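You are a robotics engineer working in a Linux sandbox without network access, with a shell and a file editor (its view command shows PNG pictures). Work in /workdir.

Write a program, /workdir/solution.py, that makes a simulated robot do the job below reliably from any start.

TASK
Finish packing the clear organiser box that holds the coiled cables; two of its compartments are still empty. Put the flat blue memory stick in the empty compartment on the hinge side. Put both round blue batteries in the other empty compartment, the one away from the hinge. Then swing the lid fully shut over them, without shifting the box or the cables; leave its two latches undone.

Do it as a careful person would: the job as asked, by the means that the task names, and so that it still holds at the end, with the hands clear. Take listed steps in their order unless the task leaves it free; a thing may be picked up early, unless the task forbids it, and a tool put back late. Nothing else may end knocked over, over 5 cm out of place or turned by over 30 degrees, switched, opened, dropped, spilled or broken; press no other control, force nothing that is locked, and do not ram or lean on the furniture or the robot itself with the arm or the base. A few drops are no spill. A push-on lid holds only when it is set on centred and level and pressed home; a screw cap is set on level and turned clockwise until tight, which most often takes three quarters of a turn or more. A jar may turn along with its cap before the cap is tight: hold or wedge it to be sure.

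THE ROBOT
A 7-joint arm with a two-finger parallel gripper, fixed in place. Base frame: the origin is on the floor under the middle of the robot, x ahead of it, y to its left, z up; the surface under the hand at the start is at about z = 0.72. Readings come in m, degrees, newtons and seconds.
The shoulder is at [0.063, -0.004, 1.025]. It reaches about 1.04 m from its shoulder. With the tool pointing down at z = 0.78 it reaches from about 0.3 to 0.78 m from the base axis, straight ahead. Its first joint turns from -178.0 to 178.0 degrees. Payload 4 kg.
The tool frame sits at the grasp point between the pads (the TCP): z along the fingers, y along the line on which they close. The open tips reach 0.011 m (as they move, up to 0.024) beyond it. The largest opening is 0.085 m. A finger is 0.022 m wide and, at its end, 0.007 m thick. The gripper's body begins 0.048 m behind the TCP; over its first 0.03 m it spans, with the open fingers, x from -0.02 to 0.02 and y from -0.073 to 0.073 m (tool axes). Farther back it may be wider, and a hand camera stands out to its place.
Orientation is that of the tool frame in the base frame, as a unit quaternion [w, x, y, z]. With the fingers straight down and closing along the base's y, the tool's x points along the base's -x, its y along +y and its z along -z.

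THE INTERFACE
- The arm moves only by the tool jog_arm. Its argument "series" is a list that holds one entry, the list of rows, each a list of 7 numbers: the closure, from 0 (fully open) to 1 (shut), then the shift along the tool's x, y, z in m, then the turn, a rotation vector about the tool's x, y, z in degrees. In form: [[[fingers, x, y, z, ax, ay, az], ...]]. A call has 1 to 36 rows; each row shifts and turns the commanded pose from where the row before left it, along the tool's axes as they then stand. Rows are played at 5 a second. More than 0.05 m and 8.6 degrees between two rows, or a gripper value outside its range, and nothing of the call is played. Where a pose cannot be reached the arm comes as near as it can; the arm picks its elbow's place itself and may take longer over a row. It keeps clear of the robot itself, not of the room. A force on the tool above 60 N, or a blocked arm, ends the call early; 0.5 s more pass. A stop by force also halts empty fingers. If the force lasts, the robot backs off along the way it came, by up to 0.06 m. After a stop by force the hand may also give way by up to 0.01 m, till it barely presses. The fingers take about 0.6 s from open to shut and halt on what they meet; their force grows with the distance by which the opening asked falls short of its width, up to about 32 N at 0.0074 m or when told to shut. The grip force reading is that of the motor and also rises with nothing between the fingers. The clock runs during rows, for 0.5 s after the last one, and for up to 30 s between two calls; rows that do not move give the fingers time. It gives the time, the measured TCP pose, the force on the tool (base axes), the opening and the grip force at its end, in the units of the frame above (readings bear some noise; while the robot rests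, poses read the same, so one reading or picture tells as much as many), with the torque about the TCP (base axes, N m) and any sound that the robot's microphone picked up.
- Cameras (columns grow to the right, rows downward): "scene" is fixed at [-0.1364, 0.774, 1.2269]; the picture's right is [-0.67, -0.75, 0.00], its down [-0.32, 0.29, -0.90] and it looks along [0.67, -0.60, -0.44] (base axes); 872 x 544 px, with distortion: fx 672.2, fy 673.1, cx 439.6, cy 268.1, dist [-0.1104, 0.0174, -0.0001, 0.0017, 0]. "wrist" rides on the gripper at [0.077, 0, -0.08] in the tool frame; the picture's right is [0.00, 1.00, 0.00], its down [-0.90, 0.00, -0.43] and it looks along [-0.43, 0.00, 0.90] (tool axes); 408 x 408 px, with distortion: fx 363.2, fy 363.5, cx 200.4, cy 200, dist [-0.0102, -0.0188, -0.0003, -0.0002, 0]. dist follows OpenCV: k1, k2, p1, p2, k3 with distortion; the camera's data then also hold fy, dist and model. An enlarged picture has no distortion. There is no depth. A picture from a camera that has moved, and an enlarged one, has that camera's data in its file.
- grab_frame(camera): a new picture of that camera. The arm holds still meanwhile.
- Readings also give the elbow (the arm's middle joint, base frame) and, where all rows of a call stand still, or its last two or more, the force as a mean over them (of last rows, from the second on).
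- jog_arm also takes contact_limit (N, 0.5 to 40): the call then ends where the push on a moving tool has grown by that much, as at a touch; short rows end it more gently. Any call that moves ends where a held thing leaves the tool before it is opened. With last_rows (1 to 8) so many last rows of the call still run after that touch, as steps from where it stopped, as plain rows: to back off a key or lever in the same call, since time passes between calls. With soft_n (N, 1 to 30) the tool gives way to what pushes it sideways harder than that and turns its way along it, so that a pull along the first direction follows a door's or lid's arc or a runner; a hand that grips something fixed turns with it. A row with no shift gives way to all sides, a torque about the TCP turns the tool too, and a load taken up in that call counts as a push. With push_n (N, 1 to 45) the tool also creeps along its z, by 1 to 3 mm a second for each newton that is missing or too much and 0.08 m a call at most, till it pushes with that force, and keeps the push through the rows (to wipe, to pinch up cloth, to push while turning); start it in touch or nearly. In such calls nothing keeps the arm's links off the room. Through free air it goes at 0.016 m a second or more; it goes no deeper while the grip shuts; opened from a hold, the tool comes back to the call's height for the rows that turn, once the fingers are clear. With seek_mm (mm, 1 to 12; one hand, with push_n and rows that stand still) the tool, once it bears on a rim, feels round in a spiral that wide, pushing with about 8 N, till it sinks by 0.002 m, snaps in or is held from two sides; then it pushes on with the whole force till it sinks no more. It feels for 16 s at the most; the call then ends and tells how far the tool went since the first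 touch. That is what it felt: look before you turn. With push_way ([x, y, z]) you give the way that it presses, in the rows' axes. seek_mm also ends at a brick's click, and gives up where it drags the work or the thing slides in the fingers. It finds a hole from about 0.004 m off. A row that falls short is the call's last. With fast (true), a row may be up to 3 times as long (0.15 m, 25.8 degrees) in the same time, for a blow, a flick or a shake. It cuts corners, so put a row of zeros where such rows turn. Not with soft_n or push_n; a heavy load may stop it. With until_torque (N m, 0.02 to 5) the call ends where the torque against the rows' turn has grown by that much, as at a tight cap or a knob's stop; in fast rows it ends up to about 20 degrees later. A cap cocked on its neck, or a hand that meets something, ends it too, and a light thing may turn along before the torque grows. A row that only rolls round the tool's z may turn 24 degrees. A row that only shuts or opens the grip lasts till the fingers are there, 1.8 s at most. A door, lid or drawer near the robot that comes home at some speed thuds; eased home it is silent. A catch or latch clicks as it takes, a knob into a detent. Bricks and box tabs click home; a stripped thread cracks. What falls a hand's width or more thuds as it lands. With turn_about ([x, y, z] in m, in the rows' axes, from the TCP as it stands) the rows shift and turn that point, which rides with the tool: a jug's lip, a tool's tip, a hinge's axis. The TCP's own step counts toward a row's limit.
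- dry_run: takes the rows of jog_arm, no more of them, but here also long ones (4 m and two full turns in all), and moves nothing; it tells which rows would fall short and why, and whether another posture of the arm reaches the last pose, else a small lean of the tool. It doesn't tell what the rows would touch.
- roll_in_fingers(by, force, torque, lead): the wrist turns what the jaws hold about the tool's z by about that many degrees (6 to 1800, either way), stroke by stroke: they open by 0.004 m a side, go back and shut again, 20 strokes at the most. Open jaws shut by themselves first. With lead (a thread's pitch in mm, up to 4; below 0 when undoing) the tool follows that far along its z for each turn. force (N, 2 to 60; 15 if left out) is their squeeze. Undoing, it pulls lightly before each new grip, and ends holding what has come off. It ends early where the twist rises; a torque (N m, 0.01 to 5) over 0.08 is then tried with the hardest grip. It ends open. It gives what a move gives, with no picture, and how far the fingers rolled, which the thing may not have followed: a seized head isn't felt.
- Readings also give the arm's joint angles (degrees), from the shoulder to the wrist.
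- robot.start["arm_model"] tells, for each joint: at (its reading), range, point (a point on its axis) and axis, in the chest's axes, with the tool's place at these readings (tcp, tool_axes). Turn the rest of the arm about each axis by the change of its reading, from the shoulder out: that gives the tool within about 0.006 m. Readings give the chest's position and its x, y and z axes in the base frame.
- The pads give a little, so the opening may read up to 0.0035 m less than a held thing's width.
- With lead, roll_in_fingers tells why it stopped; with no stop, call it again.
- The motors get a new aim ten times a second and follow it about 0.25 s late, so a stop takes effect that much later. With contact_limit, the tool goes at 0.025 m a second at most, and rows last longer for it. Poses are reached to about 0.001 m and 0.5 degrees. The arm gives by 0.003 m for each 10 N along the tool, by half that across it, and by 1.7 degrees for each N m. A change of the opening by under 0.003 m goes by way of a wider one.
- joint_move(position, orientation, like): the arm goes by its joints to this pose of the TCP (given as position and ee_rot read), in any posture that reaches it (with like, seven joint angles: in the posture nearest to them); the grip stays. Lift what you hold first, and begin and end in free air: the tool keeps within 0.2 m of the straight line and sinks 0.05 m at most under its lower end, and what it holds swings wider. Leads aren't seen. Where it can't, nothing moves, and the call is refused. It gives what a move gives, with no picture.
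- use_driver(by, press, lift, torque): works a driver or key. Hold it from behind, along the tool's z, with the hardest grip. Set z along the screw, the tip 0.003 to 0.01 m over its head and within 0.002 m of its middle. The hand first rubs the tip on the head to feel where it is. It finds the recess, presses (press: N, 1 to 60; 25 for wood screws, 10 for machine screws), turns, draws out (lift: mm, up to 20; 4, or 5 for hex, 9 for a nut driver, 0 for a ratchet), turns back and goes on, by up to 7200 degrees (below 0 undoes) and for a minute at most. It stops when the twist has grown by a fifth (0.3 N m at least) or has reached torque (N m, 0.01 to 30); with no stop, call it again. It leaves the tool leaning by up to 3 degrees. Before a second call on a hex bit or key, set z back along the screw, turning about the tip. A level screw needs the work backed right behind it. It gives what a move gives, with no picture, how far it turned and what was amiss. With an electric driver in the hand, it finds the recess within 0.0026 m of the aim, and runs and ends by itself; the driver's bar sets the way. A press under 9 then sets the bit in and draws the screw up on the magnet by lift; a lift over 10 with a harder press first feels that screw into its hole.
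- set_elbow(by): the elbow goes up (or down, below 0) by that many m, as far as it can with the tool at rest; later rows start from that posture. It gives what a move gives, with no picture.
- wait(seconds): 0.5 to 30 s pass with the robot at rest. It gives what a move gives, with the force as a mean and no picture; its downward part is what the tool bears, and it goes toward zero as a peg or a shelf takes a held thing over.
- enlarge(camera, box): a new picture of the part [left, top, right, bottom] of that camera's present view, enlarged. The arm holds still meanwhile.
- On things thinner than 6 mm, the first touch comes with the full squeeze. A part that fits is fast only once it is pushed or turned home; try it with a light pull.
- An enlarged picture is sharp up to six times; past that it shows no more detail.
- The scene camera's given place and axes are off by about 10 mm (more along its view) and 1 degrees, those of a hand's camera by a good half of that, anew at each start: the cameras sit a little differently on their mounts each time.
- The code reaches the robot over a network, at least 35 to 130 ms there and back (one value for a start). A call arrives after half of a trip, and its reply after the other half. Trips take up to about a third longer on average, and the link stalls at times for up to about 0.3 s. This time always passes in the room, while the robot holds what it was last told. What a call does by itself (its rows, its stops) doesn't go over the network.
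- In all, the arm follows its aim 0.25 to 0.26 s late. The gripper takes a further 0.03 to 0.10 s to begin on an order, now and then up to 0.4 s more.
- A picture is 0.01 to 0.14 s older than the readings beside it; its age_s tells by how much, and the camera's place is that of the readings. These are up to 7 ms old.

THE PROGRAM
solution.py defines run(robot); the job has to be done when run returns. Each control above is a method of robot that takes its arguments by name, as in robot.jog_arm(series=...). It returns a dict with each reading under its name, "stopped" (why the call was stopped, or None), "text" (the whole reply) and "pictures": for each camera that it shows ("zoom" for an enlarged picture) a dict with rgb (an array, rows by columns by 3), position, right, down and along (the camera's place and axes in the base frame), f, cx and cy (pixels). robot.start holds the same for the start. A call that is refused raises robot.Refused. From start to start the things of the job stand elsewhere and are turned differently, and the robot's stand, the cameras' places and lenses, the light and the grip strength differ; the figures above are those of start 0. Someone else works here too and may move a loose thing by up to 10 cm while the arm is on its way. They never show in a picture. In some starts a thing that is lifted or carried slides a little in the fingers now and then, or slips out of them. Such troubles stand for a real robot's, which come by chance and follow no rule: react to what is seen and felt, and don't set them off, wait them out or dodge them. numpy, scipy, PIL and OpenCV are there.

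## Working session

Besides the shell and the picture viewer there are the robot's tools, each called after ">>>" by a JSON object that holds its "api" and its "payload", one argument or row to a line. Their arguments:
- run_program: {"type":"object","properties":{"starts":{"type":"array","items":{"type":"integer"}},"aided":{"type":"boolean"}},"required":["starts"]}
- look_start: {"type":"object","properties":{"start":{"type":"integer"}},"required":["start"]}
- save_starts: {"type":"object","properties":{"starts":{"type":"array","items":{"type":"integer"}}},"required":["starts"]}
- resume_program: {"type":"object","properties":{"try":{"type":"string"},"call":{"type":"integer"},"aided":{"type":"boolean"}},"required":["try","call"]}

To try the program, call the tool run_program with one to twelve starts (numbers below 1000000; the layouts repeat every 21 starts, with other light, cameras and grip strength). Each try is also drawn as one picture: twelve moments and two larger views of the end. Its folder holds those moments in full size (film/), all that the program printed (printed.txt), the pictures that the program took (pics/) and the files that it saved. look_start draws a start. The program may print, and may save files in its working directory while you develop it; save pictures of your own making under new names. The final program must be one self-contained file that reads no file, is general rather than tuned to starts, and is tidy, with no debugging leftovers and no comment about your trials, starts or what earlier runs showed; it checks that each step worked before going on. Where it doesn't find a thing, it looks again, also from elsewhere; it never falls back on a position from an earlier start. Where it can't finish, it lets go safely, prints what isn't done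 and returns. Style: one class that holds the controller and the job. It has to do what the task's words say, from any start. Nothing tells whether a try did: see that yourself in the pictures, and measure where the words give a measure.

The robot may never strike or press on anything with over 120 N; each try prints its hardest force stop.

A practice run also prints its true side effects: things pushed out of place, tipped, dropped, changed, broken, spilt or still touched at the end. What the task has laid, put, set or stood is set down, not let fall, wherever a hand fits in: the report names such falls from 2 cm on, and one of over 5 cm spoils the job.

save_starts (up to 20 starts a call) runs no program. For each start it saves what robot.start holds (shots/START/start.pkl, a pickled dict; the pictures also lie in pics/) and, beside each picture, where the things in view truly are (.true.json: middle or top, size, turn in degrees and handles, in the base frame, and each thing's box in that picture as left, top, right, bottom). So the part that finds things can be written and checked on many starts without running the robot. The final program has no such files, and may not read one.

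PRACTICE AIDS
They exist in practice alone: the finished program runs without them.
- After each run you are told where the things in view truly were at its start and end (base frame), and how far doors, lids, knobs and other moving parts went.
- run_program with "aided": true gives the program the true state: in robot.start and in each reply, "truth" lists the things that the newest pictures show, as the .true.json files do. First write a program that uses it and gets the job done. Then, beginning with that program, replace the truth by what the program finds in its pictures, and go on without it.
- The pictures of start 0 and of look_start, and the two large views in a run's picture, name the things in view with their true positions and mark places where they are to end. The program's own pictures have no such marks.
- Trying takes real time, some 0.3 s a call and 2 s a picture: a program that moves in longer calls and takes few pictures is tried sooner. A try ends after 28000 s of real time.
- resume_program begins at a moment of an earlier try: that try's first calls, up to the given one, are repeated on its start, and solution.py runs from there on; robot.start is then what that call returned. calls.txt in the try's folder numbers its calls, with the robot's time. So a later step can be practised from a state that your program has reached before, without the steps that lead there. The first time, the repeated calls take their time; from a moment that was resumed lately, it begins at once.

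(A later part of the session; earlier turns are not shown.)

```bash
cd /workdir && sed -n 1,520p solution.py
```

```text
"""Pack a memory stick and two batteries into the clear organiser box, then ease its lid shut.

Poses are 4 x 4 matrices; lengths are in metres and angles in degrees.
Box frame: origin on the table under the middle of the box, x along the hinge, y towards the hinge.
Thing frame: origin in the middle of the thing, x towards its metal end, z up.
"""
import functools
import itertools
from collections import namedtuple

import cv2
import numpy as np
from scipy.ndimage import gaussian_filter1d, map_coordinates
from scipy.optimize import least_squares
from scipy.spatial.transform import Rotation

ATTEMPTS = 20
TABLE_Z = 0.72
CRUISE = 0.215                                     # height of the TCP over the table that clears the open lid
CLIMB = 0.12                                       # and that at which all but the fingers clear it
CAMERA = np.array([0.077, 0, -0.08])               # the hand camera's place and direction in the tool's frame
GAZE = np.array([-0.431, 0, 0.902])

RIM_X, RIM_Y, RIM_Z = 0.1006, 0.0631, 0.027        # middle lines of the box's rim
WEB_X, WEB_Z = 0.0338, 0.026                       # top of its dividers
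FOOT_X, FOOT_Y, FOOT_Z = 0.0884, 0.0509, 0.001     # the thin ridge in its floor
FLOOR_Z = 0.002
COLUMNS = (-0.0668, 0.0, 0.0668)                   # middles of the compartments
ROWS = {"stick": 0.0314, "battery": -0.0314}
WANTED = {"stick": 1, "battery": 2}
CELL_X, CELL_Y = 0.0315, 0.030                     # half of a compartment's free width
HINGE_Y, LID_LENGTH, LID_THICKNESS, LATCH_LENGTH = 0.0657, 0.130, 0.007, 0.017

Shape = namedtuple("Shape", "kind length width height bevel metal")
SHAPES = (Shape("stick", 0.058, 0.018, 0.009, 0.003, 0.0135),
          Shape("stick", 0.058, 0.009, 0.018, 0.003, 0.0135),          # standing on its narrow edge
          Shape("battery", 0.050, 0.0143, 0.0143, 0.00715, 0.0115))
Thing = namedtuple("Thing", "shape pose")
Patch = namedtuple("Patch", "outline place")
Gaps = namedtuple("Gaps", "walls cables lid")
DIRECTIONS = np.stack([np.cos(np.arange(36) * np.pi / 18), np.sin(np.arange(36) * np.pi / 18)])


class Trouble(Exception):
    """The job cannot go on."""


def pose(at=(0, 0, 0), yaw=0, pitch=0, roll=0):
    """A pose, or a stack of them, from a place and turns about z, then y, then x."""
    angles = np.stack(np.broadcast_arrays(yaw, pitch, roll), -1)
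    spin = Rotation.from_euler("ZYX", angles, degrees=True).as_matrix()
    result = np.zeros(np.broadcast_shapes(spin.shape[:-2], np.shape(at)[:-1]) + (4, 4))
    result[..., :3, :3], result[..., :3, 3], result[..., 3, 3] = spin, at, 1
    return result


def hand_pose(at=(0, 0, 0), yaw=0, lean=0):
    """The tool pointing down with its camera side towards yaw, the fingertips leaning that way by lean."""
    return pose(at, yaw, -lean, 180)


def apply(frame, points):
    """The points, given in a frame or in each of a stack of frames, in the outer frame."""
    origin = frame[:3, 3] if frame.ndim == 2 else frame[:, None, :3, 3]
    return points @ np.swapaxes(frame[..., :3, :3], -1, -2) + origin


def shifted(frame, by):
    return pose(by) @ frame


def raised(frame, height):
    return shifted(frame, (0, 0, height))


def angle_between(first, second):
    return np.degrees(Rotation.from_matrix(first[:3, :3].T @ second[:3, :3]).magnitude())


def bearing(vector):
    return np.degrees(np.arctan2(vector[..., 1], vector[..., 0]))


def softened(errors):
    """Errors rescaled so that, when squared, large ones count only in proportion."""
    return np.sign(errors) * np.sqrt(2 * np.hypot(1, errors) - 2)


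def shortfall(gaps, wanted, unit):
    """A cost that grows with the square of the worst lack of clearance along the last axis."""
    return ((np.maximum(wanted - gaps, 0) / unit) ** 8).sum(-1) ** 0.25


class Packer:
    def __init__(self, robot):
        self.robot = robot
        self.take(robot.start)
        self.closure = 0.0
        self.mount = np.zeros(6)      # error of the hand camera's stated place and turn
        self.table = TABLE_Z
        self.box = None
        self.lid = 90.0
        self.column = None
        self.spots = []               # places where something blue was seen
        self.packed = {"stick": [], "battery": []}
        self.failed_grasps = []
        self.held = None              # the thing in the fingers, in the tool's frame
        self.source = None            # the tool's pose when it last took a thing from the table
        model = robot.start["arm_model"]
        joints = np.array(model["point"])
        self.shoulder = np.array(robot.start["chest position"]) + [*joints[0, :2], joints[1, 2]]
        self.links = np.linalg.norm(np.diff([joints[1], joints[3], joints[5], model["tcp"]], axis=0), axis=1)

    # ------------------------------------------------------------------ moving the arm

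    def take(self, reply):
        """Notes the readings of a reply."""
        self.reading = reply
        self.tool = pose(reply["position"])
        self.tool[:3, :3] = Rotation.from_quat(np.roll(reply["ee_rot"], -1)).as_matrix()
        return reply

    def rows(self, poses, step, turn):
        """Rows for jog_arm that lead through the poses in steps of at most this length and turn."""
        rows, here = [], self.tool
        for goal in poses:
            move = np.linalg.inv(here) @ goal
            spin = Rotation.from_matrix(move[:3, :3]).as_rotvec(degrees=True)
            count = int(np.ceil(max(np.linalg.norm(move[:3, 3]) / step, np.linalg.norm(spin) / turn, 1)))
            for index in range(count):
                shift = Rotation.from_rotvec(-spin * index / count, degrees=True).apply(move[:3, 3] / count)
                rows.append([self.closure, *map(float, shift), *map(float, spin / count)])
            here = goal
        return rows

    def follow(self, poses, step=0.04, turn=8.0, rest=0, **options):
        """Moves through the poses; tells whether it got to the end without a stop."""
        rows = self.rows(poses, step, turn) + [[self.closure] + [0.0] * 6] * rest
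        for first in range(0, len(rows), 36):
            if self.take(self.robot.jog_arm(series=[rows[first:first + 36]], **options))["stopped"]:
                return False
        return True

    def settle(self, goal):
        """Corrects the arm's small tracking error at a pose."""
        for _ in range(3):
            if np.linalg.norm(goal[:3, 3] - self.tool[:3, 3]) < 0.0007:
                break
            self.follow([goal], 0.005, rest=1)

    def lower(self, goal, step=0.002, limit=3.0):
        """Goes to the goal in short stages, each from the measured pose; tells whether it touched something."""
        start = self.tool[:3, 3] - goal[:3, 3]
        stages = int(np.ceil(max(abs(start[2]) / (5 * step), 1)))
        return not all(self.follow([raised(goal, start[2] * (1 - stage / stages))], step, contact_limit=limit)
                       for stage in range(1, stages + 1))

    def grip(self, width):
        self.closure = float(np.clip(1 - width / 0.0852, 0, 1))
        self.follow([], rest=1)

    def wrist(self, poses):
        """Reach from shoulder to wrist, and the angles of the last two joints, with the elbow up."""
        upper, fore, hand = self.links
        side, along = poses[..., :3, 0], poses[..., :3, 2]
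        arm = poses[..., :3, 3] - hand * along - self.shoulder
        reach = np.linalg.norm(arm, axis=-1)
        heading = np.arctan2(arm[..., 1], arm[..., 0])
        corner = np.arccos(np.clip((fore ** 2 + reach ** 2 - upper ** 2) / (2 * fore * reach), -1, 1))
        slope = np.arcsin(arm[..., 2] / reach) - corner
        forearm = np.stack([np.cos(slope) * np.cos(heading), np.cos(slope) * np.sin(heading), np.sin(slope)], -1)
        axis = np.cross(forearm, along)
        sign = np.where(axis[..., 1] * np.cos(heading) >= axis[..., 0] * np.sin(heading), 1, -1)
        bend = sign * np.arctan2(np.linalg.norm(axis, axis=-1), (forearm * along).sum(-1))
        axis = axis * sign[..., None]
        roll = np.arctan2((side * axis).sum(-1), (side * np.cross(along, axis)).sum(-1))
        return reach, np.degrees(bend), np.degrees(roll)

    def strain(self, poses):
        """A cost for poses near the ends of the arm's reach and joints, or with the wrist nearly straight."""
        reach, bend, roll = self.wrist(poses)
        full = self.links[0] + self.links[1]
        excess = ((reach - full + 0.03) / 0.012, (0.29 - reach) / 0.02, (np.abs(roll) - 150) / 12,
                  (bend - 100) / 8, np.minimum((25 - bend) / 15, 2.5))
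        return sum(np.maximum(part, 0) ** 2 for part in excess)

    def attitude(self, frame, joint):
        """Heading from the shoulder, lean and roll of a pose; the roll is on the same turn as the last joint."""
        heading = bearing(frame[:3, 3] - self.shoulder)
        spin = (pose(yaw=-heading) @ frame)[:3, :3]
        axis = np.cross([0, 0, -1], spin[:, 2])
        lean = axis / max(np.linalg.norm(axis), 1e-9) * np.arccos(np.clip(-spin[2, 2], -1, 1))
        roll = bearing(Rotation.from_rotvec(-lean).apply(spin[:, 0]))
        return np.r_[lean, roll + 360 * np.round((joint - roll) / 360)]

    def sweep(self, start, goal, step=0.035, turn=7.0):
        """Poses on the straight line between two poses, rolling the way round that the last joint allows."""
        joint = self.reading["joint angles"][6] if start is self.tool else self.wrist(start)[2]
        first, last = self.attitude(start, joint), self.attitude(goal, self.wrist(goal)[2])
        travel = goal[:3, 3] - start[:3, 3]
        swing = max(abs(last[3] - first[3]), angle_between(start, goal))
        share = np.linspace(0, 1, int(max(np.linalg.norm(travel) / step, swing / turn)) + 2)[1:, None]
        places, mix = start[:3, 3] + share * travel, first + share * (last - first)
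        lean = pose(np.zeros_like(places))
        lean[:, :3, :3] = Rotation.from_rotvec(mix[:, :3]).as_matrix()
        heading = bearing(places - self.shoulder)
        return pose(places, heading) @ lean @ hand_pose(yaw=mix[:, 3])

    def reachable(self, poses):
        """Tells by a dry run whether the arm can follow the poses from where it is."""
        chosen = [poses[index] for index in np.unique(np.linspace(0, len(poses) - 1, 36).round().astype(int))]
        try:
            return "fall short" not in self.robot.dry_run(series=[self.rows(chosen, 4.0, 360.0)])["text"]
        except self.robot.Refused:
            return False

    def cruising(self, frame, height=CRUISE, slack=0.02):
        """The pose lifted to a height, and drawn in as far as the arm needs to keep some slack in its reach."""
        frame = raised(frame, max(self.table + height - frame[2, 3], 0))
        arm = frame[:3, 3] - self.links[2] * frame[:3, 2] - self.shoulder
        spare = np.sqrt(max((self.links[0] + self.links[1] - slack) ** 2 - arm[2] ** 2, 0)) / np.hypot(*arm[:2])
        return shifted(frame, [*(arm[:2] * min(spare - 1, 0)), 0])

    def ascent(self, frame):
        """The poses that lead from this one up to cruising height, at first as straight as the arm allows."""
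        return [self.cruising(frame, height, slack) for height, slack in ((CLIMB, 0.008), (CRUISE, 0.02))
                if frame[2, 3] < self.table + height - 0.003]

    def flight(self, goal):
        """The way of the empty hand to the goal: up, across over the lid, and down."""
        up, down = [self.tool, *self.ascent(self.tool)], [goal, *self.ascent(goal)]
        return [*up[1:], *self.sweep(up[-1], down[-1]), *down[-2::-1]]

    def fly(self, goal, again=True):
        """Takes the empty hand to the goal; tells whether it arrived."""
        if not self.follow(self.flight(goal), 0.049, 8.5, rest=2):
            raise Trouble("the arm was stopped on its way: " + self.reading["stopped"])
        arrived = np.linalg.norm(goal[:3, 3] - self.tool[:3, 3]) < 0.015 and angle_between(goal, self.tool) < 4
        return arrived or (again and self.untwist() and self.fly(goal, False))

    def visit(self, goals):
        """Flies to the first of the poses that the arm can reach; tells whether it got to one."""
        angles = self.reading["joint angles"]
        if abs(angles[0] - bearing(self.tool[:3, 3] - self.shoulder)) > 65 or abs(angles[4]) > 120:
            self.untwist()
        return any(self.reachable(self.flight(goal)) and self.fly(goal) for goal in goals)

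    def untwist(self):
        """Brings the arm by its joints into its plain posture, with the elbow up; tells whether it could."""
        self.follow([*self.ascent(self.tool), self.cruising(self.tool, CRUISE + 0.06)])
        heading = float(np.clip(bearing(self.tool[:3, 3] - self.shoulder), -80, 80))
        home = pose([*self.shoulder[:2], self.table], heading) @ hand_pose((0.42, 0, 0.33))
        turn = np.roll(Rotation.from_matrix(home[:3, :3]).as_quat(), 1)
        try:
            self.take(self.robot.joint_move(position=home[:3, 3].tolist(), orientation=turn.tolist(),
                                            like=[heading, 18, 0, 87, 0, 75, 0]))
        except self.robot.Refused:
            return False
        return True

    # ------------------------------------------------------------------ cameras

    def picture(self, part=None):
        """A picture of the hand camera, or of a part of its view, placed by the tool's own reading."""
        if part is None:
            pic = self.robot.grab_frame(camera="wrist")["pictures"]["wrist"]
        else:
            pic = self.robot.enlarge(camera="wrist", box=[int(edge) for edge in part])["pictures"]["zoom"]
        return dict(pic, position=apply(self.tool, CAMERA))

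    def close_up(self, wide, points):
        """An enlarged picture of the part of the present view that holds the points."""
        pixels = self.project(wide, points)
        size = wide["rgb"].shape[0]
        half = np.clip(np.ptp(pixels, axis=0).max() / 2, size / 12, size / 2 - 4)
        middle = np.clip((pixels.max(0) + pixels.min(0)) / 2, half, size - half)
        return self.picture([*(middle - half), *(middle + half)])

    def camera(self, pic):
        """The corrected place and axes of the camera that took a picture."""
        axes = np.column_stack([pic["right"], pic["down"], pic["along"]])
        if pic.get("fixed"):
            return pic["position"], axes
        return pic["position"] + axes @ self.mount[:3], axes @ Rotation.from_rotvec(self.mount[3:]).as_matrix()

    def project(self, pic, points):
        origin, axes = self.camera(pic)
        local = (points - origin) @ axes
        x, y = np.moveaxis(local[..., :2] / np.maximum(local[..., 2:], 1e-3), -1, 0)
        if "dist" in pic:
            k1, k2, p1, p2, _ = pic["dist"]
            r = np.minimum(x * x + y * y, 1.0)
            k = 1 + k1 * r + k2 * r * r
            x, y = x * k + 2 * p1 * x * y + p2 * (r + 2 * x * x), y * k + p1 * (r + 2 * y * y) + 2 * p2 * x * y
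        return np.stack([pic["f"] * x + pic["cx"], pic.get("fy", pic["f"]) * y + pic["cy"]], -1)

    def on_plane(self, pic, pixels, height):
        """Where the rays of these pixels meet a level plane."""
        origin, axes = self.camera(pic)
        flat = (np.reshape(pixels, (-1, 2)) - [pic["cx"], pic["cy"]]) / [pic["f"], pic.get("fy", pic["f"])]
        if "dist" in pic and len(flat):
            flat = cv2.undistortPoints(flat[:, None], np.eye(3), np.array(pic["dist"], float))[:, 0]
        rays = np.column_stack([flat, np.ones(len(flat))]) @ axes.T
        return origin + rays * ((height - origin[2]) / np.minimum(rays[:, 2], -1e-3))[:, None]

    def sample(self, pic, image, points):
        """The image's values where the points show, and whether they are in view."""
        pixels = self.project(pic, points).astype(np.float32)
        grid = pixels.reshape(-1, pixels.shape[-2], 2)
        values = cv2.remap(image, grid[..., 0], grid[..., 1], cv2.INTER_LINEAR, borderMode=cv2.BORDER_REPLICATE)
        seen = np.all((pixels > 1) & (pixels < np.array(image.shape[::-1]) - 2), -1)
        return values.reshape(pixels.shape[:-1]), seen

    def region(self, pic, points):
        """A mask of the part of the picture that the points span."""
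        hull = cv2.convexHull(self.project(pic, points).clip(-5000, 5000).round().astype(np.int32))
        return cv2.fillConvexPoly(np.zeros(pic["rgb"].shape[:2], np.uint8), hull, 1) > 0

    @staticmethod
    def shade(pic):
        return np.log(pic["rgb"].astype(np.float32).mean(2) + 12)

    @staticmethod
    def corners(low, high):
        return np.array(list(itertools.product(*zip(low, high))))

    @staticmethod
    def grid(reach, cell):
        ticks = np.arange(-reach, reach, cell)
        return np.stack([*np.meshgrid(ticks, ticks), np.zeros((len(ticks), len(ticks)))], -1)

    def viewpoint(self, target, distance, roll, lean):
        """The tool's pose from which the hand camera has the target in the middle of its picture."""
        frame = hand_pose(target, bearing(target - self.shoulder) + roll, lean)
        return frame @ pose(-CAMERA - distance * GAZE)

    def look_down(self, target, height=0.325):
        """Puts the hand camera straight over the target; tells whether it could."""
        heading = bearing(target - self.shoulder)
        rolls, leans = np.array(list(itertools.product(range(-135, 136, 45), (25.5, 14.0)))).T
        options = hand_pose([*target[:2], self.table + height], heading + rolls, leans) @ pose(-CAMERA)
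        cost = self.strain(options) + np.abs(rolls - self.reading["joint angles"][6]) / 400 + (leans < 20) * 0.3
        cost += shortfall(self.gaps(apply(options, self.hand(0.085))).lid, 0.03, 0.01)
        return self.visit(options[index] for index in np.argsort(cost) if cost[index] < 8)

    # ------------------------------------------------------------------ finding the box

    def match_box(self, pic, centre, reach, yaws, heights, cell):
        """Searches the picture for the grid of the box's rim and dividers; gives a score up to 1 and a pose."""
        shade, plane, gap = self.shade(pic), self.grid(reach, cell), max(2, round(0.003 / cell))
        best = (0.0, None)
        for height, yaw in itertools.product(heights, yaws):
            points = apply(pose([*centre[:2], self.table + RIM_Z + height], yaw), plane)
            top, seen = self.sample(pic, shade, points)
            score = 0
            for axis, half, places in ((0, RIM_X, (-RIM_Y, 0, RIM_Y)), (1, RIM_Y, (-RIM_X, -WEB_X, WEB_X, RIM_X))):
                smooth = gaussian_filter1d(top, 0.004 / cell, 1 - axis)
                beside = (np.roll(smooth, gap, axis) + np.roll(smooth, -gap, axis)) / 2
                ridge = np.tanh((smooth - beside) / 0.08) * seen
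                size = 2 * round(0.92 * half / cell) + 1
                line = cv2.blur(ridge, (1, size) if axis else (size, 1), borderType=cv2.BORDER_CONSTANT)
                line = np.sqrt(np.maximum(line, 0) + 0.01)
                line = (line + cv2.dilate(line, np.ones((1, 3) if axis else (3, 1)))) / 2
                score = score + sum(np.roll(line, -round(place / cell), axis) for place in places) / 7
            at = np.unravel_index(np.argmax(score), score.shape)
            if score[at] > best[0]:
                best = (float(score[at]), pose(points[at] - [0, 0, RIM_Z], yaw))
        return best

    def find_lines(self, pic, box, window):
        """Points on the box's thin bright lines: their pixels, and rows of x, y, z, crossing axis and width."""
        lengthwise = ((RIM_Y, RIM_Z, RIM_X, 0.0022), (0, WEB_Z, RIM_X, 0.0017), (FOOT_Y, FOOT_Z, FOOT_X, 0.0014))
        crosswise = ((RIM_X, RIM_Z, RIM_Y, 0.0022), (WEB_X, WEB_Z, RIM_Y, 0.0017), (FOOT_X, FOOT_Z, FOOT_Y, 0.0014))
        lines = [(x, side, z, 1, width) for y, z, half, width in lengthwise
                 for side in {-y, y} for x in np.linspace(0.012 - half, half - 0.012, 24)]
        lines += [(side, y, z, 0, width) for x, z, half, width in crosswise
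                  for side in (-x, x) for y in np.linspace(0.012 - half, half - 0.012, 16)]
        lines, step = np.array(lines), 0.0002
        across, along = np.eye(3)[lines[:, 3].astype(int)], np.eye(3)[1 - lines[:, 3].astype(int)]
        offsets = np.arange(-40, 41) * step
        local = (lines[:, None, None, :3] + across[:, None, None] * offsets[:, None, None]
                 + along[:, None, None] * np.linspace(-0.0035, 0.0035, 9)[:, None])
        values, seen = self.sample(pic, self.shade(pic), apply(box, local))
        profile = gaussian_filter1d(values.mean(2), 1.5, 1)
        index, gap = np.arange(len(offsets)), np.round(lines[:, 4:] / step).astype(int)
        beside = [np.take_along_axis(profile, np.clip(index + side * gap, 0, index[-1]), 1) for side in (-1, 1)]
        ridge = np.where(np.abs(offsets) <= window, profile - np.maximum(*beside), -1)
        found = offsets[np.argmax(ridge, 1)]
        good = (ridge.max(1) > 0.035) & seen.all((1, 2)) & (np.abs(found) < window - step)
        return self.project(pic, apply(box, lines[:, :3] + across * found[:, None]))[good], lines[good]

    def line_errors(self, pic, pixels, lines, box):
        """How far each marked pixel lies beside its line of the box."""
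        local = apply(np.linalg.inv(box), self.on_plane(pic, pixels, box[2, 3] + lines[:, 2]))
        return (local - lines[:, :3])[np.arange(len(lines)), lines[:, 3].astype(int)]

    def fit_box(self, pics, guesses, calibrate):
        """Fits the box's pose, and with calibrate the camera's mount too; gives it and the marks that agree."""
        start = shifted(guesses[0], (0, 0, self.table - guesses[0][2, 3]))
        spread = np.array([0.02, 0.02, 0.002, 5] + [0.006, 0.006, 0.008, 0.012, 0.012, 0.012] * calibrate)
        state = np.r_[np.zeros(4), self.mount][:len(spread)] / spread

        def unpack(state):
            values = state * spread
            if calibrate:
                self.mount = values[4:]
            return start @ pose(values[:3], values[3])

        def misfit(state):
            box = unpack(state)
            return np.concatenate([self.line_errors(pic, *mark, box) for pic, mark in zip(pics, marks)])

        for window in (0.003, 0.002, 0.0014):
            marks = [self.find_lines(pic, guess, window) for pic, guess in zip(pics, guesses)]
            state = least_squares(lambda state: np.r_[softened(misfit(state) / 0.0004) / 4, state], state).x
            guesses = [unpack(state)] * len(pics)
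        return guesses[0], np.concatenate([lines for _, lines in marks])[np.abs(misfit(state)) < 0.0005]

    def refresh_box(self, pic):
        """Corrects the box's pose from one picture; tells whether the box is still about where it was."""
        box, lines = self.fit_box([pic], [self.box], False)
        if min((lines[:, 3] == axis).sum() for axis in (0, 1)) < 14:
            return False
        self.box = box
        return True

    def box_in_place(self, pic):
        """Tells whether a picture from any angle shows the box about where it was."""
        return len(self.fit_box([pic], [self.box], False)[1]) >= 18

    def lid_frame(self, box, angle):
        """Origin in the middle of the hinge, y from the lid's free edge to the hinge, z out of its top."""
        return box @ pose((0, HINGE_Y, RIM_Z), roll=-angle)

    def find_lid(self, pics, box):
        """How clearly the outline of a raised lid shows at the box's hinge side, and at what angle."""
        angles = np.arange(66.0, 140.0)
        outline = np.array([(x, 0.001 - LID_LENGTH, 0.001) for x in np.linspace(-0.09, 0.09, 30)]
                           + [(x, -y, 0.001) for x in (-RIM_X, RIM_X) for y in np.linspace(0.02, 0.12, 25)])
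        points = apply(self.lid_frame(box, angles), outline)
        total, count = 0, 0
        for pic in pics:
            ridge = cv2.morphologyEx(cv2.GaussianBlur(self.shade(pic), (0, 0), 0.8), cv2.MORPH_TOPHAT, np.ones((9, 9)))
            values, seen = self.sample(pic, np.tanh(ridge / 0.12), points)
            total, count = total + (values * seen).sum(1), count + seen.sum(1)
        score = total / (count + 20)
        return float(score.max() - np.median(score)), float(angles[np.argmax(score)])

    def empty_column(self, pics):
        """The middle of the pair of compartments with the plainest floors."""
        cells = np.array([[(x, y, 0.008) for y in ROWS.values()] for x in COLUMNS])
        points = apply(self.box, cells[:, :, None, None] + self.grid(0.018, 0.001))
        busy = np.median([self.sample(pic, self.shade(pic), points)[0].std((2, 3)) for pic in pics], 0)
        return COLUMNS[int(np.argmin(busy.sum(1)))]

    def measure_box(self, guess, overview):
        """Looks at a supposed box from all round; calibrates the camera on it and finds its hinge side."""
        pics, guesses = [], []
        for roll, lean in ((0, 22), (60, 5), (130, 12), (-60, 12), (-130, 0)):
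            target = guess[:3, 3] + [0, 0, 0.02]
            if not self.visit(self.viewpoint(target, 0.315, roll * share, lean) for share in (1, 0.75, 0.5)):
                continue
            pic = self.picture((20, 20, 388, 388))
            yaw = bearing(guess[:3, 0])
            if not pics:
                yaws = yaw + np.r_[-6:7:2, 84:97:2]
                score, found = self.match_box(pic, guess[:3, 3], 0.22, yaws, (-0.01, 0, 0.01), 0.002)
                if score < 0.68:
                    return False
                guess, yaw = raised(found, self.table - found[2, 3]), bearing(found[:3, 0])
            yaws, heights = yaw + np.arange(-2, 3), np.arange(-0.024, 0.025, 0.006)
            score, found = self.match_box(pic, guess[:3, 3], 0.14, yaws, heights, 0.001)
            if score > 0.75:
                pics.append(pic)
                guesses.append(found)
        if len(pics) < 4:
            return False
        mount = self.mount
        box, lines = self.fit_box(pics, guesses, True)
        if len(lines) < 80 * len(pics):
            self.mount = mount
            return False
        sides = [box, box @ pose(yaw=180)]
        lids = [self.find_lid(pics + overview, side) for side in sides]
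        side = int(lids[1] > lids[0])
        self.box, self.lid, self.table = sides[side], lids[side][1], box[2, 3]
        if self.column is None:
            self.column = self.empty_column(pics)
        if self.look_down(apply(self.box, np.array([self.column * 0.8, -0.015, 0])), 0.185):
            pics.append(self.picture((20, 20, 388, 388)))
            self.box, _ = self.fit_box(pics, [self.box] * len(pics), True)
            self.table = self.box[2, 3]
        return True

    def survey(self, radii=(0.58,)):
        """Yields pictures of the table from high up, beginning where blue things show to the scene camera."""
        self.grip(1)
        self.note_spots(dict(self.robot.grab_frame(camera="scene")["pictures"]["scene"], fixed=True))
        seen = np.mean(self.spots, 0) if self.spots else self.tool[:3, 3]
        middle = bearing(seen - self.shoulder)
        for radius, offset in itertools.product(radii, (0, 30, 60, -30, -60, 90, -90)):
            target = apply(pose([*self.shoulder[:2], self.table], middle + offset), np.array([radius, 0, 0]))
            viewpoints = [self.viewpoint(target, height, 0, 25.5) for height in (0.53, 0.44)]
            if abs(middle + offset) < 112 and self.visit(viewpoints):
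                pic = self.picture()
                self.note_spots(pic)
                yield target, pic

    def find_box(self):
        for target, pic in self.survey((0.58, 0.45, 0.68)):
            score, guess = self.match_box(pic, target, 0.36, np.arange(-90, 90, 2.5), (0,), 0.002)
            if score > 0.62 and self.measure_box(guess, [pic]):
                return
        raise Trouble("the box was not found")

    # ------------------------------------------------------------------ finding the blue things

    @staticmethod
    def surface(shape, blue_only=False):
        """Points on a thing, or on its blue part, in the thing's frame."""
```

```bash
cd /workdir && sed -n 520,900p solution.py
```

```text
        """Points on a thing, or on its blue part, in the thing's frame."""
        ring = np.column_stack([np.cos(np.arange(16) * np.pi / 8), np.sin(np.arange(16) * np.pi / 8)])
        ring = np.sign(ring.round(6)) * (np.array([shape.width, shape.height]) / 2 - shape.bevel) + ring * shape.bevel
        tail, neck, tip = -shape.length / 2, shape.length / 2 - shape.metal, shape.length / 2
        if shape.kind == "stick":
            slices = [(tail, 0.7), (tail + 0.0027, 1), (neck - 0.0027, 1), (neck, 0.7), (tip, 0.7)]
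        else:
            slices = [(tail + 0.0003, 1), (neck, 1), (tip, 1)]
        return np.array([(x, *point * size) for x, size in slices[:len(slices) - blue_only] for point in ring])

    def body(self, thing, scale=1.0):
        return apply(thing.pose, self.surface(thing.shape) * scale)

    @staticmethod
    def blue(pic):
        """Where the picture is clearly bluer than the table."""
        red, _, blue = cv2.split(cv2.GaussianBlur(pic["rgb"].astype(np.float32), (0, 0), 0.8))
        red = red * np.percentile((blue + 1) / (red + 1), 30)
        return (blue - red) / (blue + red + 12) > 0.2

    @staticmethod
    def blobs(mask, pixel):
        """The pixels of each patch in a mask; pixel is the size of one pixel in metres."""
        def kernel(size):
            return np.ones((round(size / pixel) | 1,) * 2, np.uint8)

        mask = cv2.morphologyEx(mask.astype(np.uint8), cv2.MORPH_OPEN, kernel(0.001))
        count, labels = cv2.connectedComponents(cv2.dilate(mask, kernel(0.003)))
        labels = labels * mask
        sizes = np.bincount(labels.ravel(), minlength=count) * pixel ** 2
        return [np.argwhere(labels == label)[:, ::-1].astype(np.float32)
                for label in range(1, count) if sizes[label] > 3e-5]

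    @staticmethod
    def halves(pixels, pixel):
        """Parts the pixels of two things that touch, by the straight cut that leaves the slimmest parts."""
        def cut(points, angle, offset, gap=0.0):
            side = (points - middle) @ (np.cos(angle), np.sin(angle)) * pixel - offset
            return points[side > gap], points[side < -gap]

        def bulk(line):
            hulls = [cv2.convexHull(part) for part in cut(few, *line) if len(part)]
            return sum(min(cv2.minAreaRect(hull)[1]) ** 2 + 2 * cv2.contourArea(hull) for hull in hulls)

        middle, few = pixels.mean(0), pixels[::len(pixels) // 1500 + 1]
        best = min(itertools.product(np.radians(np.arange(0, 180, 2)), np.arange(-0.008, 0.0081, 0.0008)), key=bulk)
        return [part for part in cut(pixels, *best, 0.0006) if len(part)]

    def patches(self, pic, within=True):
        """The blue patches of about a thing's size: their outlines and their middles on the table."""
        found, pixel = [], (self.camera(pic)[0][2] - self.table) / pic["f"]
        for blob in self.blobs(self.blue(pic) & within, pixel):
            for part in self.halves(blob, pixel) if 0.024 < min(cv2.minAreaRect(blob)[1]) * pixel < 0.05 else [blob]:
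                outline = cv2.convexHull(part)[:, 0]
                flat = self.on_plane(pic, outline, self.table + 0.007)
                if len(part) * pixel ** 2 > 8e-5 and 1.5e-4 < cv2.contourArea(flat[:, :2].astype(np.float32)) < 3e-3:
                    found.append(Patch(outline, (flat.max(0) + flat.min(0)) / 2))
        return found

    def behind_lid(self, pic, points):
        """Tells whether the picture shows any of the points through the lid, which washes colours out."""
        rays = np.linspace(self.camera(pic)[0], points, 100).reshape(-1, 3)
        return self.box is not None and self.gaps(rays).lid.min() < 0.002

    def note_spots(self, pic):
        """Notes where the picture shows something blue, and forgets the places that it shows to be bare."""
        if not pic.get("fixed"):
            self.spots = [spot for spot in self.spots if self.behind_lid(pic, spot)
                          or np.abs((self.project(pic, spot) - (204, 150)) / (150, 100)).max() > 1]
        for _, place in self.patches(pic):
            if 0.25 < np.hypot(*(place - self.shoulder)[:2]) < 0.93:
                self.spots = [spot for spot in self.spots if np.linalg.norm(spot - place) > 0.012] + [place]

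    def outline_errors(self, pic, outline, thing, ends=None):
        """How far the blue part of a thing overshoots an outline: all round, or at these ends of its middle line."""
        eye, points = apply(np.linalg.inv(thing.pose), self.camera(pic)[0]), self.surface(thing.shape, True)
        if thing.shape.kind == "battery":
            points = points[points[:, 1] > -1e-6]
            points[:, 0] -= 0.004 * np.sign(points[:, 0]) * (points[:, 1] < 0.004)     # grazing flanks show no blue
            points = apply(pose(roll=bearing(eye[1:])), points)
        if ends is not None:
            points = points[(np.abs(points[:, 1]) < 0.003) & ((points[:, 0] < 0) | (points[:, 2] * eye[2] > 0))]
        model, directions = self.project(pic, apply(thing.pose, points)), DIRECTIONS if ends is None else ends
        return ((model @ directions).max(0) - (outline @ directions).max(0)) * np.linalg.norm(eye) / pic["f"]

    def fit_thing(self, views, start, spread, ends=None):
        """Fits a thing to its outlines; spread is how far x, y, z, yaw, pitch and roll may stray from the start."""
        def unpack(state):
            values = state * spread
            return Thing(start.shape, start.pose @ pose(values[:3], *values[3:]))

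        def misfit(state):
            return np.concatenate([self.outline_errors(*view, unpack(state), ends) for view in views])

        state = least_squares(lambda state: np.r_[softened(misfit(state) / 0.0005) / 2, state], np.zeros(6)).x
        return unpack(state), float(np.sqrt(np.mean(misfit(state) ** 2)))

    def metal_shows(self, pic, thing):
        """How strongly a bright strip shows where the thing has its metal end."""
        neck = thing.shape.length / 2 - thing.shape.metal
        x, y = np.meshgrid(np.linspace(neck + 0.002, neck + 0.009, 20), np.linspace(-0.0095, 0.0095, 48))
        values, _ = self.sample(pic, self.shade(pic), apply(thing.pose, np.stack([x, y, np.full_like(x, 0.002)], -1)))
        profile = gaussian_filter1d(values.reshape(48, 4, 5).mean(2), 1, 0)
        ground = np.maximum(np.minimum.accumulate(profile), np.minimum.accumulate(profile[::-1])[::-1])
        return (profile - ground)[8:40].mean()

    def identify(self, views, tolerance):
        """The thing that the outlines in two pictures belong to, lying flat or propped up, or None."""
        fits = []
        ground = self.table + FLOOR_Z * self.in_box(self.on_plane(*views[0], self.table + 0.007).mean(0))
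        for shape in SHAPES:
            flat = self.on_plane(*views[0], ground + shape.height / 2)
            middle, sides, yaw = cv2.minAreaRect((flat[:, :2] * 1000).astype(np.float32))
            frame = pose([*np.divide(middle, 1000), flat[0, 2]], yaw + 90 * (sides[1] > sides[0]))
            start = Thing(shape, frame @ pose((shape.metal / 2, 0, 0)))
            thing, misfit = self.fit_thing(views, start, (0.02, 0.02, 0.0003, 30, 0.3, 0))
            fits.append((misfit + 0.0003 * (shape.height > shape.width), thing))
        if min(misfit for misfit, _ in fits) > 0.0009:
            for flat_misfit, flat in fits[:]:
                roll = 10 if flat.shape.kind == "stick" else 0
                thing, misfit = self.fit_thing(views, flat, (0.02, 0.02, 0.01, 30, 8, roll))
                if misfit < 0.6 * flat_misfit and thing.pose[2, 3] > flat.pose[2, 3] + 0.004:
                    fits.append((misfit + 0.0004, thing))
        misfit, thing = min(fits, key=lambda fit: fit[0])
        return self.right_way_round(thing, [pic for pic, _ in views]) if misfit < tolerance else None

    def right_way_round(self, thing, pics):
        """The thing with its metal end on the side where metal shows and no wall of the box is in the way."""
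        def likelihood(option):
            end = (option.shape.length / 2 - np.linspace(0.004, option.shape.metal, 8))[:, None] * (1, 0, 0)
            blocked = self.gaps(apply(option.pose, end)).walls.min() < -0.0005
            return sum(self.metal_shows(pic, option) for pic in pics) - blocked

        return max(thing, Thing(thing.shape, thing.pose @ pose((-thing.shape.metal, 0, 0), 180)), key=likelihood)

    def stereo(self, target, reach):
        """Two close-ups of the target from places along the hinge's direction, and the last wide picture."""
        pics = []
        points = target + self.grid(reach * 1.01, reach * 0.5).reshape(-1, 3)
        for index in range(2):
            if index:
                away = self.box[:3, 0] * np.sign((target - self.camera(wide)[0]) @ self.box[:3, 0])
                self.follow([shifted(self.tool, 0.07 * away)], rest=2)
            wide = self.picture()
            pics.append(self.close_up(wide, points))
        return pics, wide

    @staticmethod
    def nearest(patches, place):
        return min(patches, key=lambda patch: np.linalg.norm(patch.place - place))

    def inspect(self, spot):
        """Looks closely at the blue thing nearest to a spot; gives it and a wide picture round it."""
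        self.grip(1)
        for aside in (0, 0, -0.035, 0.025):
            inward = self.box[:3, 0] * np.sign((self.shoulder - spot) @ self.box[:3, 0])
            if not self.look_down(spot - 0.035 * inward + aside * self.box[:3, 1]):
                break
            wide = self.picture()
            self.note_spots(wide)
            loose = [patch for patch in self.patches(wide) if not self.is_packed(patch.place)]
            if not loose:
                break
            previous, spot = spot, self.nearest(loose, spot).place
            if np.linalg.norm(spot - previous) > 0.025:
                continue
            pics, wide = self.stereo(spot, 0.04)
            views = [(pic, self.nearest(patches, spot).outline) for pic in pics if (patches := self.patches(pic))]
            thing = self.identify(views, 0.002) if len(views) == 2 else None
            if thing:
                return thing, wide
        return None, None

    def is_packed(self, place):
        return any(self.gap_to(thing, place) < 0.003 for things in self.packed.values() for thing in things)

    def inset(self, points, kind):
        """How far points lie inside the outline of the compartment for this kind of thing."""
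        x, y, _ = np.moveaxis(apply(np.linalg.inv(self.box), points), -1, 0)
        return np.minimum(CELL_X - np.abs(x - self.column), CELL_Y - np.abs(y - ROWS[kind]))

    def yaw_in_box(self, thing):
        return bearing(thing.pose[:3, 0]) - bearing(self.box[:3, 0])

    def stowed(self, kind, things):
        """Those of the things that lie in their compartment below the rim, and leave room for any still to come."""
        things = [thing for thing in things if thing.shape.kind == kind
                  and self.inset(self.body(thing), kind).min() > -0.005
                  and self.body(thing)[:, 2].max() < self.table + RIM_Z]
        if len(things) >= WANTED[kind]:
            return things
        return [thing for thing in things if abs((self.yaw_in_box(thing) + 45) % 90 - 45) < 20]

    def seek(self, kind):
        """Finds a thing of this kind that is not packed yet."""
        others = []

        def nearby():
            while (spots := [spot for spot in self.spots if not self.is_packed(spot)
                             and all(np.linalg.norm((spot - other)[:2]) > 0.018 for other in others)]):
                spot = min(spots, key=lambda spot: (not self.in_box(spot), np.linalg.norm(spot - self.tool[:3, 3])))
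                thing, wide = self.inspect(spot)
                if thing and thing.shape.kind == kind:
                    return thing, wide
                others.extend([spot, thing.pose[:3, 3]] if thing else [spot])
            return None

        found = nearby()
        for radii in ((0.58,), (0.7, 0.42)):
            if found is None:
                others.clear()
                found = next(filter(None, (nearby() for _ in self.survey(radii))), None)
        if found is None:
            raise Trouble(f"no further {kind} was found")
        return found

    def take_stock(self):
        """Looks into the two compartments and notes what lies properly in each."""
        self.grip(1)
        for attempt in range(2):
            target = apply(self.box, np.array([self.column, 0, 0.008]))
            self.look_down(target - 0.035 * self.box[:3, 0])
            pics, wide = self.stereo(target, 0.062)
            if self.refresh_box(wide) or attempt:
                break
            if not self.measure_box(self.box, []):
                self.find_box()
        self.note_spots(wide)
        for kind, row in ROWS.items():
            cell = apply(self.box, self.corners((self.column - CELL_X - 0.002, row - CELL_Y - 0.001, 0.008),
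                                                (self.column + CELL_X + 0.002, row + CELL_Y + 0.001, 0.008)))
            first, second = (self.patches(pic, self.region(pic, cell)) for pic in pics)
            pairs = [(patch.outline, self.nearest(second, patch.place).outline) for patch in first if second]
            things = [self.identify(list(zip(pics, outlines)), 0.003) for outlines in pairs]
            self.packed[kind] = self.stowed(kind, filter(None, things))

    # ------------------------------------------------------------------ clearances

    @staticmethod
    def tip(width):
        """How far the fingertips reach beyond the TCP at this opening."""
        return np.sqrt(0.0575 ** 2 - (width / 2 - 0.0057) ** 2) - 0.0332

    @staticmethod
    def along(chain):
        """Points on a chain of straight lines, so close that the lid cannot pass between them."""
        return np.vstack([np.linspace(a, b, 1 + int(np.linalg.norm(np.subtract(a, b)) / 0.008), endpoint=False)
                          for a, b in zip(chain, chain[1:])])

    def prism(self, outline, half):
        """Points on the edges of a part with this outline in the tool's x and z, and this half width."""
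        sides = [self.along([(x, y, z) for x, z in outline + outline[:1]]) for y in (-half, half)]
        return np.vstack(sides + [self.along([(x, -half, z), (x, half, z)])[1:] for x, z in outline])

    @functools.cache
    def hand(self, width):
        """Points on the outside of the hand at this opening, in the tool's frame."""
        half, tip = width / 2, self.tip(width)
        pad = [(0.011, half, 0), (0.011, half + 0.0065, 0), (0.011, half + 0.0065, 0.037),
               (0.014, half + 0.012, 0.04), (0.0175, half + 0.013, 0.062), (0.02, 0.022, 0.115)]
        back = [(0, half + 0.0065, 0), (0.009, half + 0.0115, 0.0065), (0.009, half + 0.013, 0.01),
                (0.009, half + 0.013, 0.037), (0.009, half + 0.03, 0.045), (0.007, 0.066, 0.092), (0.012, 0.042, 0.11)]
        fingers = [(x * i, y * j, tip - height) for chain in (pad, back) for x, y, height in self.along(chain)
                   for i in (-1, 1) for j in (-1, 1)]
        z, turn = np.linspace(-0.094, -0.2, 150), np.arange(150) * 2.4
        radius = np.interp(-z, (0.094, 0.14, 0.2), (0.039, 0.04, 0.047))
        wrist = np.column_stack([radius * np.cos(turn), radius * np.sin(turn), z])
        block = self.prism([(-0.033, -0.084), (-0.054, -0.084), (-0.054, -0.126)], 0.018)
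        camera = self.prism([(0.05, -0.105), (0.064, -0.096), (0.087, -0.085), (0.097, -0.107)], 0.013)
        bracket = self.prism([(0.04, -0.141), (0.079, -0.141), (0.079, -0.164)], 0.046)
        return np.vstack([fingers, wrist, block, camera, bracket])

    @staticmethod
    def distance(*excess):
        """Signed distance to a block, from how far a point lies beyond its faces along each axis."""
        return np.sqrt(sum(np.maximum(part, 0) ** 2 for part in excess)) + np.minimum(np.maximum.reduce(excess), 0)

    def gaps(self, points):
        """Distances of points to the box's walls, to the room that its cables may take up, and to its lid."""
        x, y, z = np.moveaxis(apply(np.linalg.inv(self.box), points), -1, 0)
        outside = np.maximum(np.abs(x) - RIM_X, np.abs(y) - RIM_Y) - 0.0015
        inside = np.minimum(CELL_X - np.minimum(np.abs(x), np.abs(np.abs(x) - COLUMNS[2])),
                            CELL_Y - np.abs(np.abs(y) - ROWS["stick"]))
        walls = self.distance(np.maximum(outside, inside), z - RIM_Z)
        cables = self.distance(np.maximum(outside, CELL_X - np.abs(x - self.column)) + 0.003, z - RIM_Z - 0.008)
        x, y, z = np.moveaxis(apply(np.linalg.inv(self.lid_frame(self.box, self.lid)), points), -1, 0)
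        length = (LID_LENGTH + LATCH_LENGTH) / 2
        lid = self.distance(np.abs(x) - RIM_X - 0.0015, np.abs(y + length) - length,
                            np.abs(z - LID_THICKNESS / 2) - LID_THICKNESS / 2 - 0.001)
        return Gaps(walls, cables, lid)

    def crowding(self, points):
        """A cost for points that come close to the box, the cables or the lid."""
        walls, cables, lid = self.gaps(points)
        return shortfall(np.minimum(walls, cables), 0.0045, 0.002) + shortfall(lid, 0.011, 0.004)

    def collides(self, points, margin=0.001):
        walls, _, lid = self.gaps(points)
        return min(walls.min(), lid.min(), points[..., 2].min() - self.table + 0.003) < margin

    def has_headroom(self, tool, opening):
        """Tells whether the hand can come down to this pose without brushing the lid."""
        stops = [tool, *self.ascent(tool)]
        poses = np.vstack([self.sweep(first, last, 0.008) for first, last in zip(stops, stops[1:])])
        return self.gaps(apply(poses, self.hand(opening))).lid.min() > 0.003

    def in_box(self, place):
        return bool((np.abs(apply(np.linalg.inv(self.box), place)[:2]) < (RIM_X, RIM_Y)).all())

    def gap_to(self, thing, points):
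        x, y, z = np.moveaxis(apply(np.linalg.inv(thing.pose), points), -1, 0)
        return self.distance(np.abs(x) - thing.shape.length / 2, np.hypot(y, z) - thing.shape.width / 2)

    def clutter(self, pic, thing):
        """A cost for hand points near what lies round a thing: low things of colour, and tall bright bedding."""
        rgb, cell, reach = cv2.blur(pic["rgb"].astype(np.float32), (3, 3)), 0.002, 0.16
        middle = np.array([*thing.pose[:2, 3], self.table])
        plane = middle + self.grid(reach, cell)
        wood = np.median(self.sample(pic, rgb[..., 2].copy(), middle + self.grid(0.045, cell))[0])
        bright = rgb[..., 2] > 1.9 * wood + 10
        tray = apply(self.box, self.corners((-0.105, -0.07, 0), (0.105, 0.075, RIM_Z)))
        lid = apply(self.lid_frame(self.box, self.lid), self.corners((-0.105, -0.15, 0), (0.105, 0, 0.008)))
        bright &= ~self.region(pic, np.vstack([tray, lid]))
        small = bright | self.blue(pic) | (rgb[..., 0] > 2 * rgb[..., 1] + 10)
        small &= ~self.region(pic, self.body(thing, (1.12, 1.3, 1)))
        low, seen = self.sample(pic, small.astype(np.float32), plane + [0, 0, 0.009])
        free = cv2.distanceTransform(((low < 0.5) | ~seen).astype(np.uint8), cv2.DIST_L2, 5).clip(0, 100) * cell
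        tall, _ = self.sample(pic, bright.astype(np.float32), plane + [0, 0, 0.055])
        tall = cv2.morphologyEx((tall > 0.5).astype(np.uint8), cv2.MORPH_OPEN, np.ones((15, 15), np.uint8))
        depth = cv2.distanceTransform(cv2.dilate(tall, np.ones((7, 7), np.uint8)), cv2.DIST_L2, 5).clip(0, 100) * cell
        bedding = np.where(depth > 0, np.minimum(0.06 + 0.9 * depth, 0.19), -1)

        def cost(points):
            local = points - middle
            where = np.moveaxis((local[..., 1::-1] + reach) / cell, -1, 0)
            gaps = self.distance(map_coordinates(free, where, order=1, mode="nearest"), local[..., 2] - 0.02)
            heads = local[..., 2] - map_coordinates(bedding, where, order=0, mode="nearest")
            return np.minimum(shortfall(gaps, 0.005, 0.004), 2) + np.tanh(shortfall(heads, 0.012, 0.03)) * 2

        return cost

    # ------------------------------------------------------------------ planning

    def plan_release(self, held, start):
        """The cost and the tool's pose of the best way to lay a held thing in its compartment."""
        shape, in_hand = held
        kind, row = shape.kind, ROWS[shape.kind]
        body, hand = self.body(held), self.hand(shape.width + 0.004)
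        ends, rest = np.array([[-0.025, 0, 0], [0.025, 0, 0]]), self.box[2, 3] + FLOOR_Z

        def rate(states):
            x, y, rise, yaw, pitch, roll = states.T
            places = np.column_stack([self.column + x, row + y, 0 * x])
            tools = self.box @ pose(places, yaw, pitch, roll) @ np.linalg.inv(in_hand)
            points = apply(tools, np.vstack([body, hand]))
            lift = rest - points[..., 2].min(1) + np.abs(rise)
            points[..., 2] += lift[:, None]
            tools[:, 2, 3] += lift
            drop = points[:, :len(body), 2].mean(1) - rest - shape.height / 2
            cost = self.crowding(points[:, :len(body)]) + self.crowding(points[:, len(body):]) + (drop / 0.008) ** 2
            cost += shortfall(self.inset(points[:, :len(body)], kind), 0, 0.001)
            cost += self.strain(tools) + (pitch / 30) ** 2 + (roll / 60) ** 2
            cost += (1 - tools[:, :3, 0] @ start[:3, 0]) / 10
            for other in self.packed[kind]:
                beside = apply(np.linalg.inv(other.pose) @ tools @ in_hand, ends)[..., 1]
                cost += shortfall(self.gap_to(other, points), 0.001, 0.0015)
                cost += shortfall(beside * np.sign(beside.sum(1, keepdims=True) + 1e-9), 0.009, 0.003)
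            if kind == "battery" and not self.packed[kind]:
                cost += (0.012 - y) / 0.003 + (np.sin(np.radians(yaw)) / 0.2) ** 2
            return cost, tools

        if self.packed[kind]:
            yaw = self.yaw_in_box(self.packed[kind][0])
            states = np.array([(*pose(yaw=yaw)[:2, 1] * aside, rise, yaw + turn, 0, 0)
                               for aside, rise, turn in itertools.product((-0.007, 0.007), (0.002, 0.014), (0, 180))])
        else:
            yaws = (40, -40, 140, -140) if kind == "stick" else (0, 180)
            states = np.array([(0, 0, 0, yaw, 0, 0) for yaw in yaws], float)
        moves = np.vstack([np.zeros(6), np.eye(6), -np.eye(6)]) * (0.003, 0.003, 0.003, 6, 6, 6)
        for scale in (1, 1, 1, 1, 0.5, 0.5, 0.5, 0.5, 0.25, 0.25, 0.25, 0.12, 0.12):
            trials = states[:, None] + moves * scale
```

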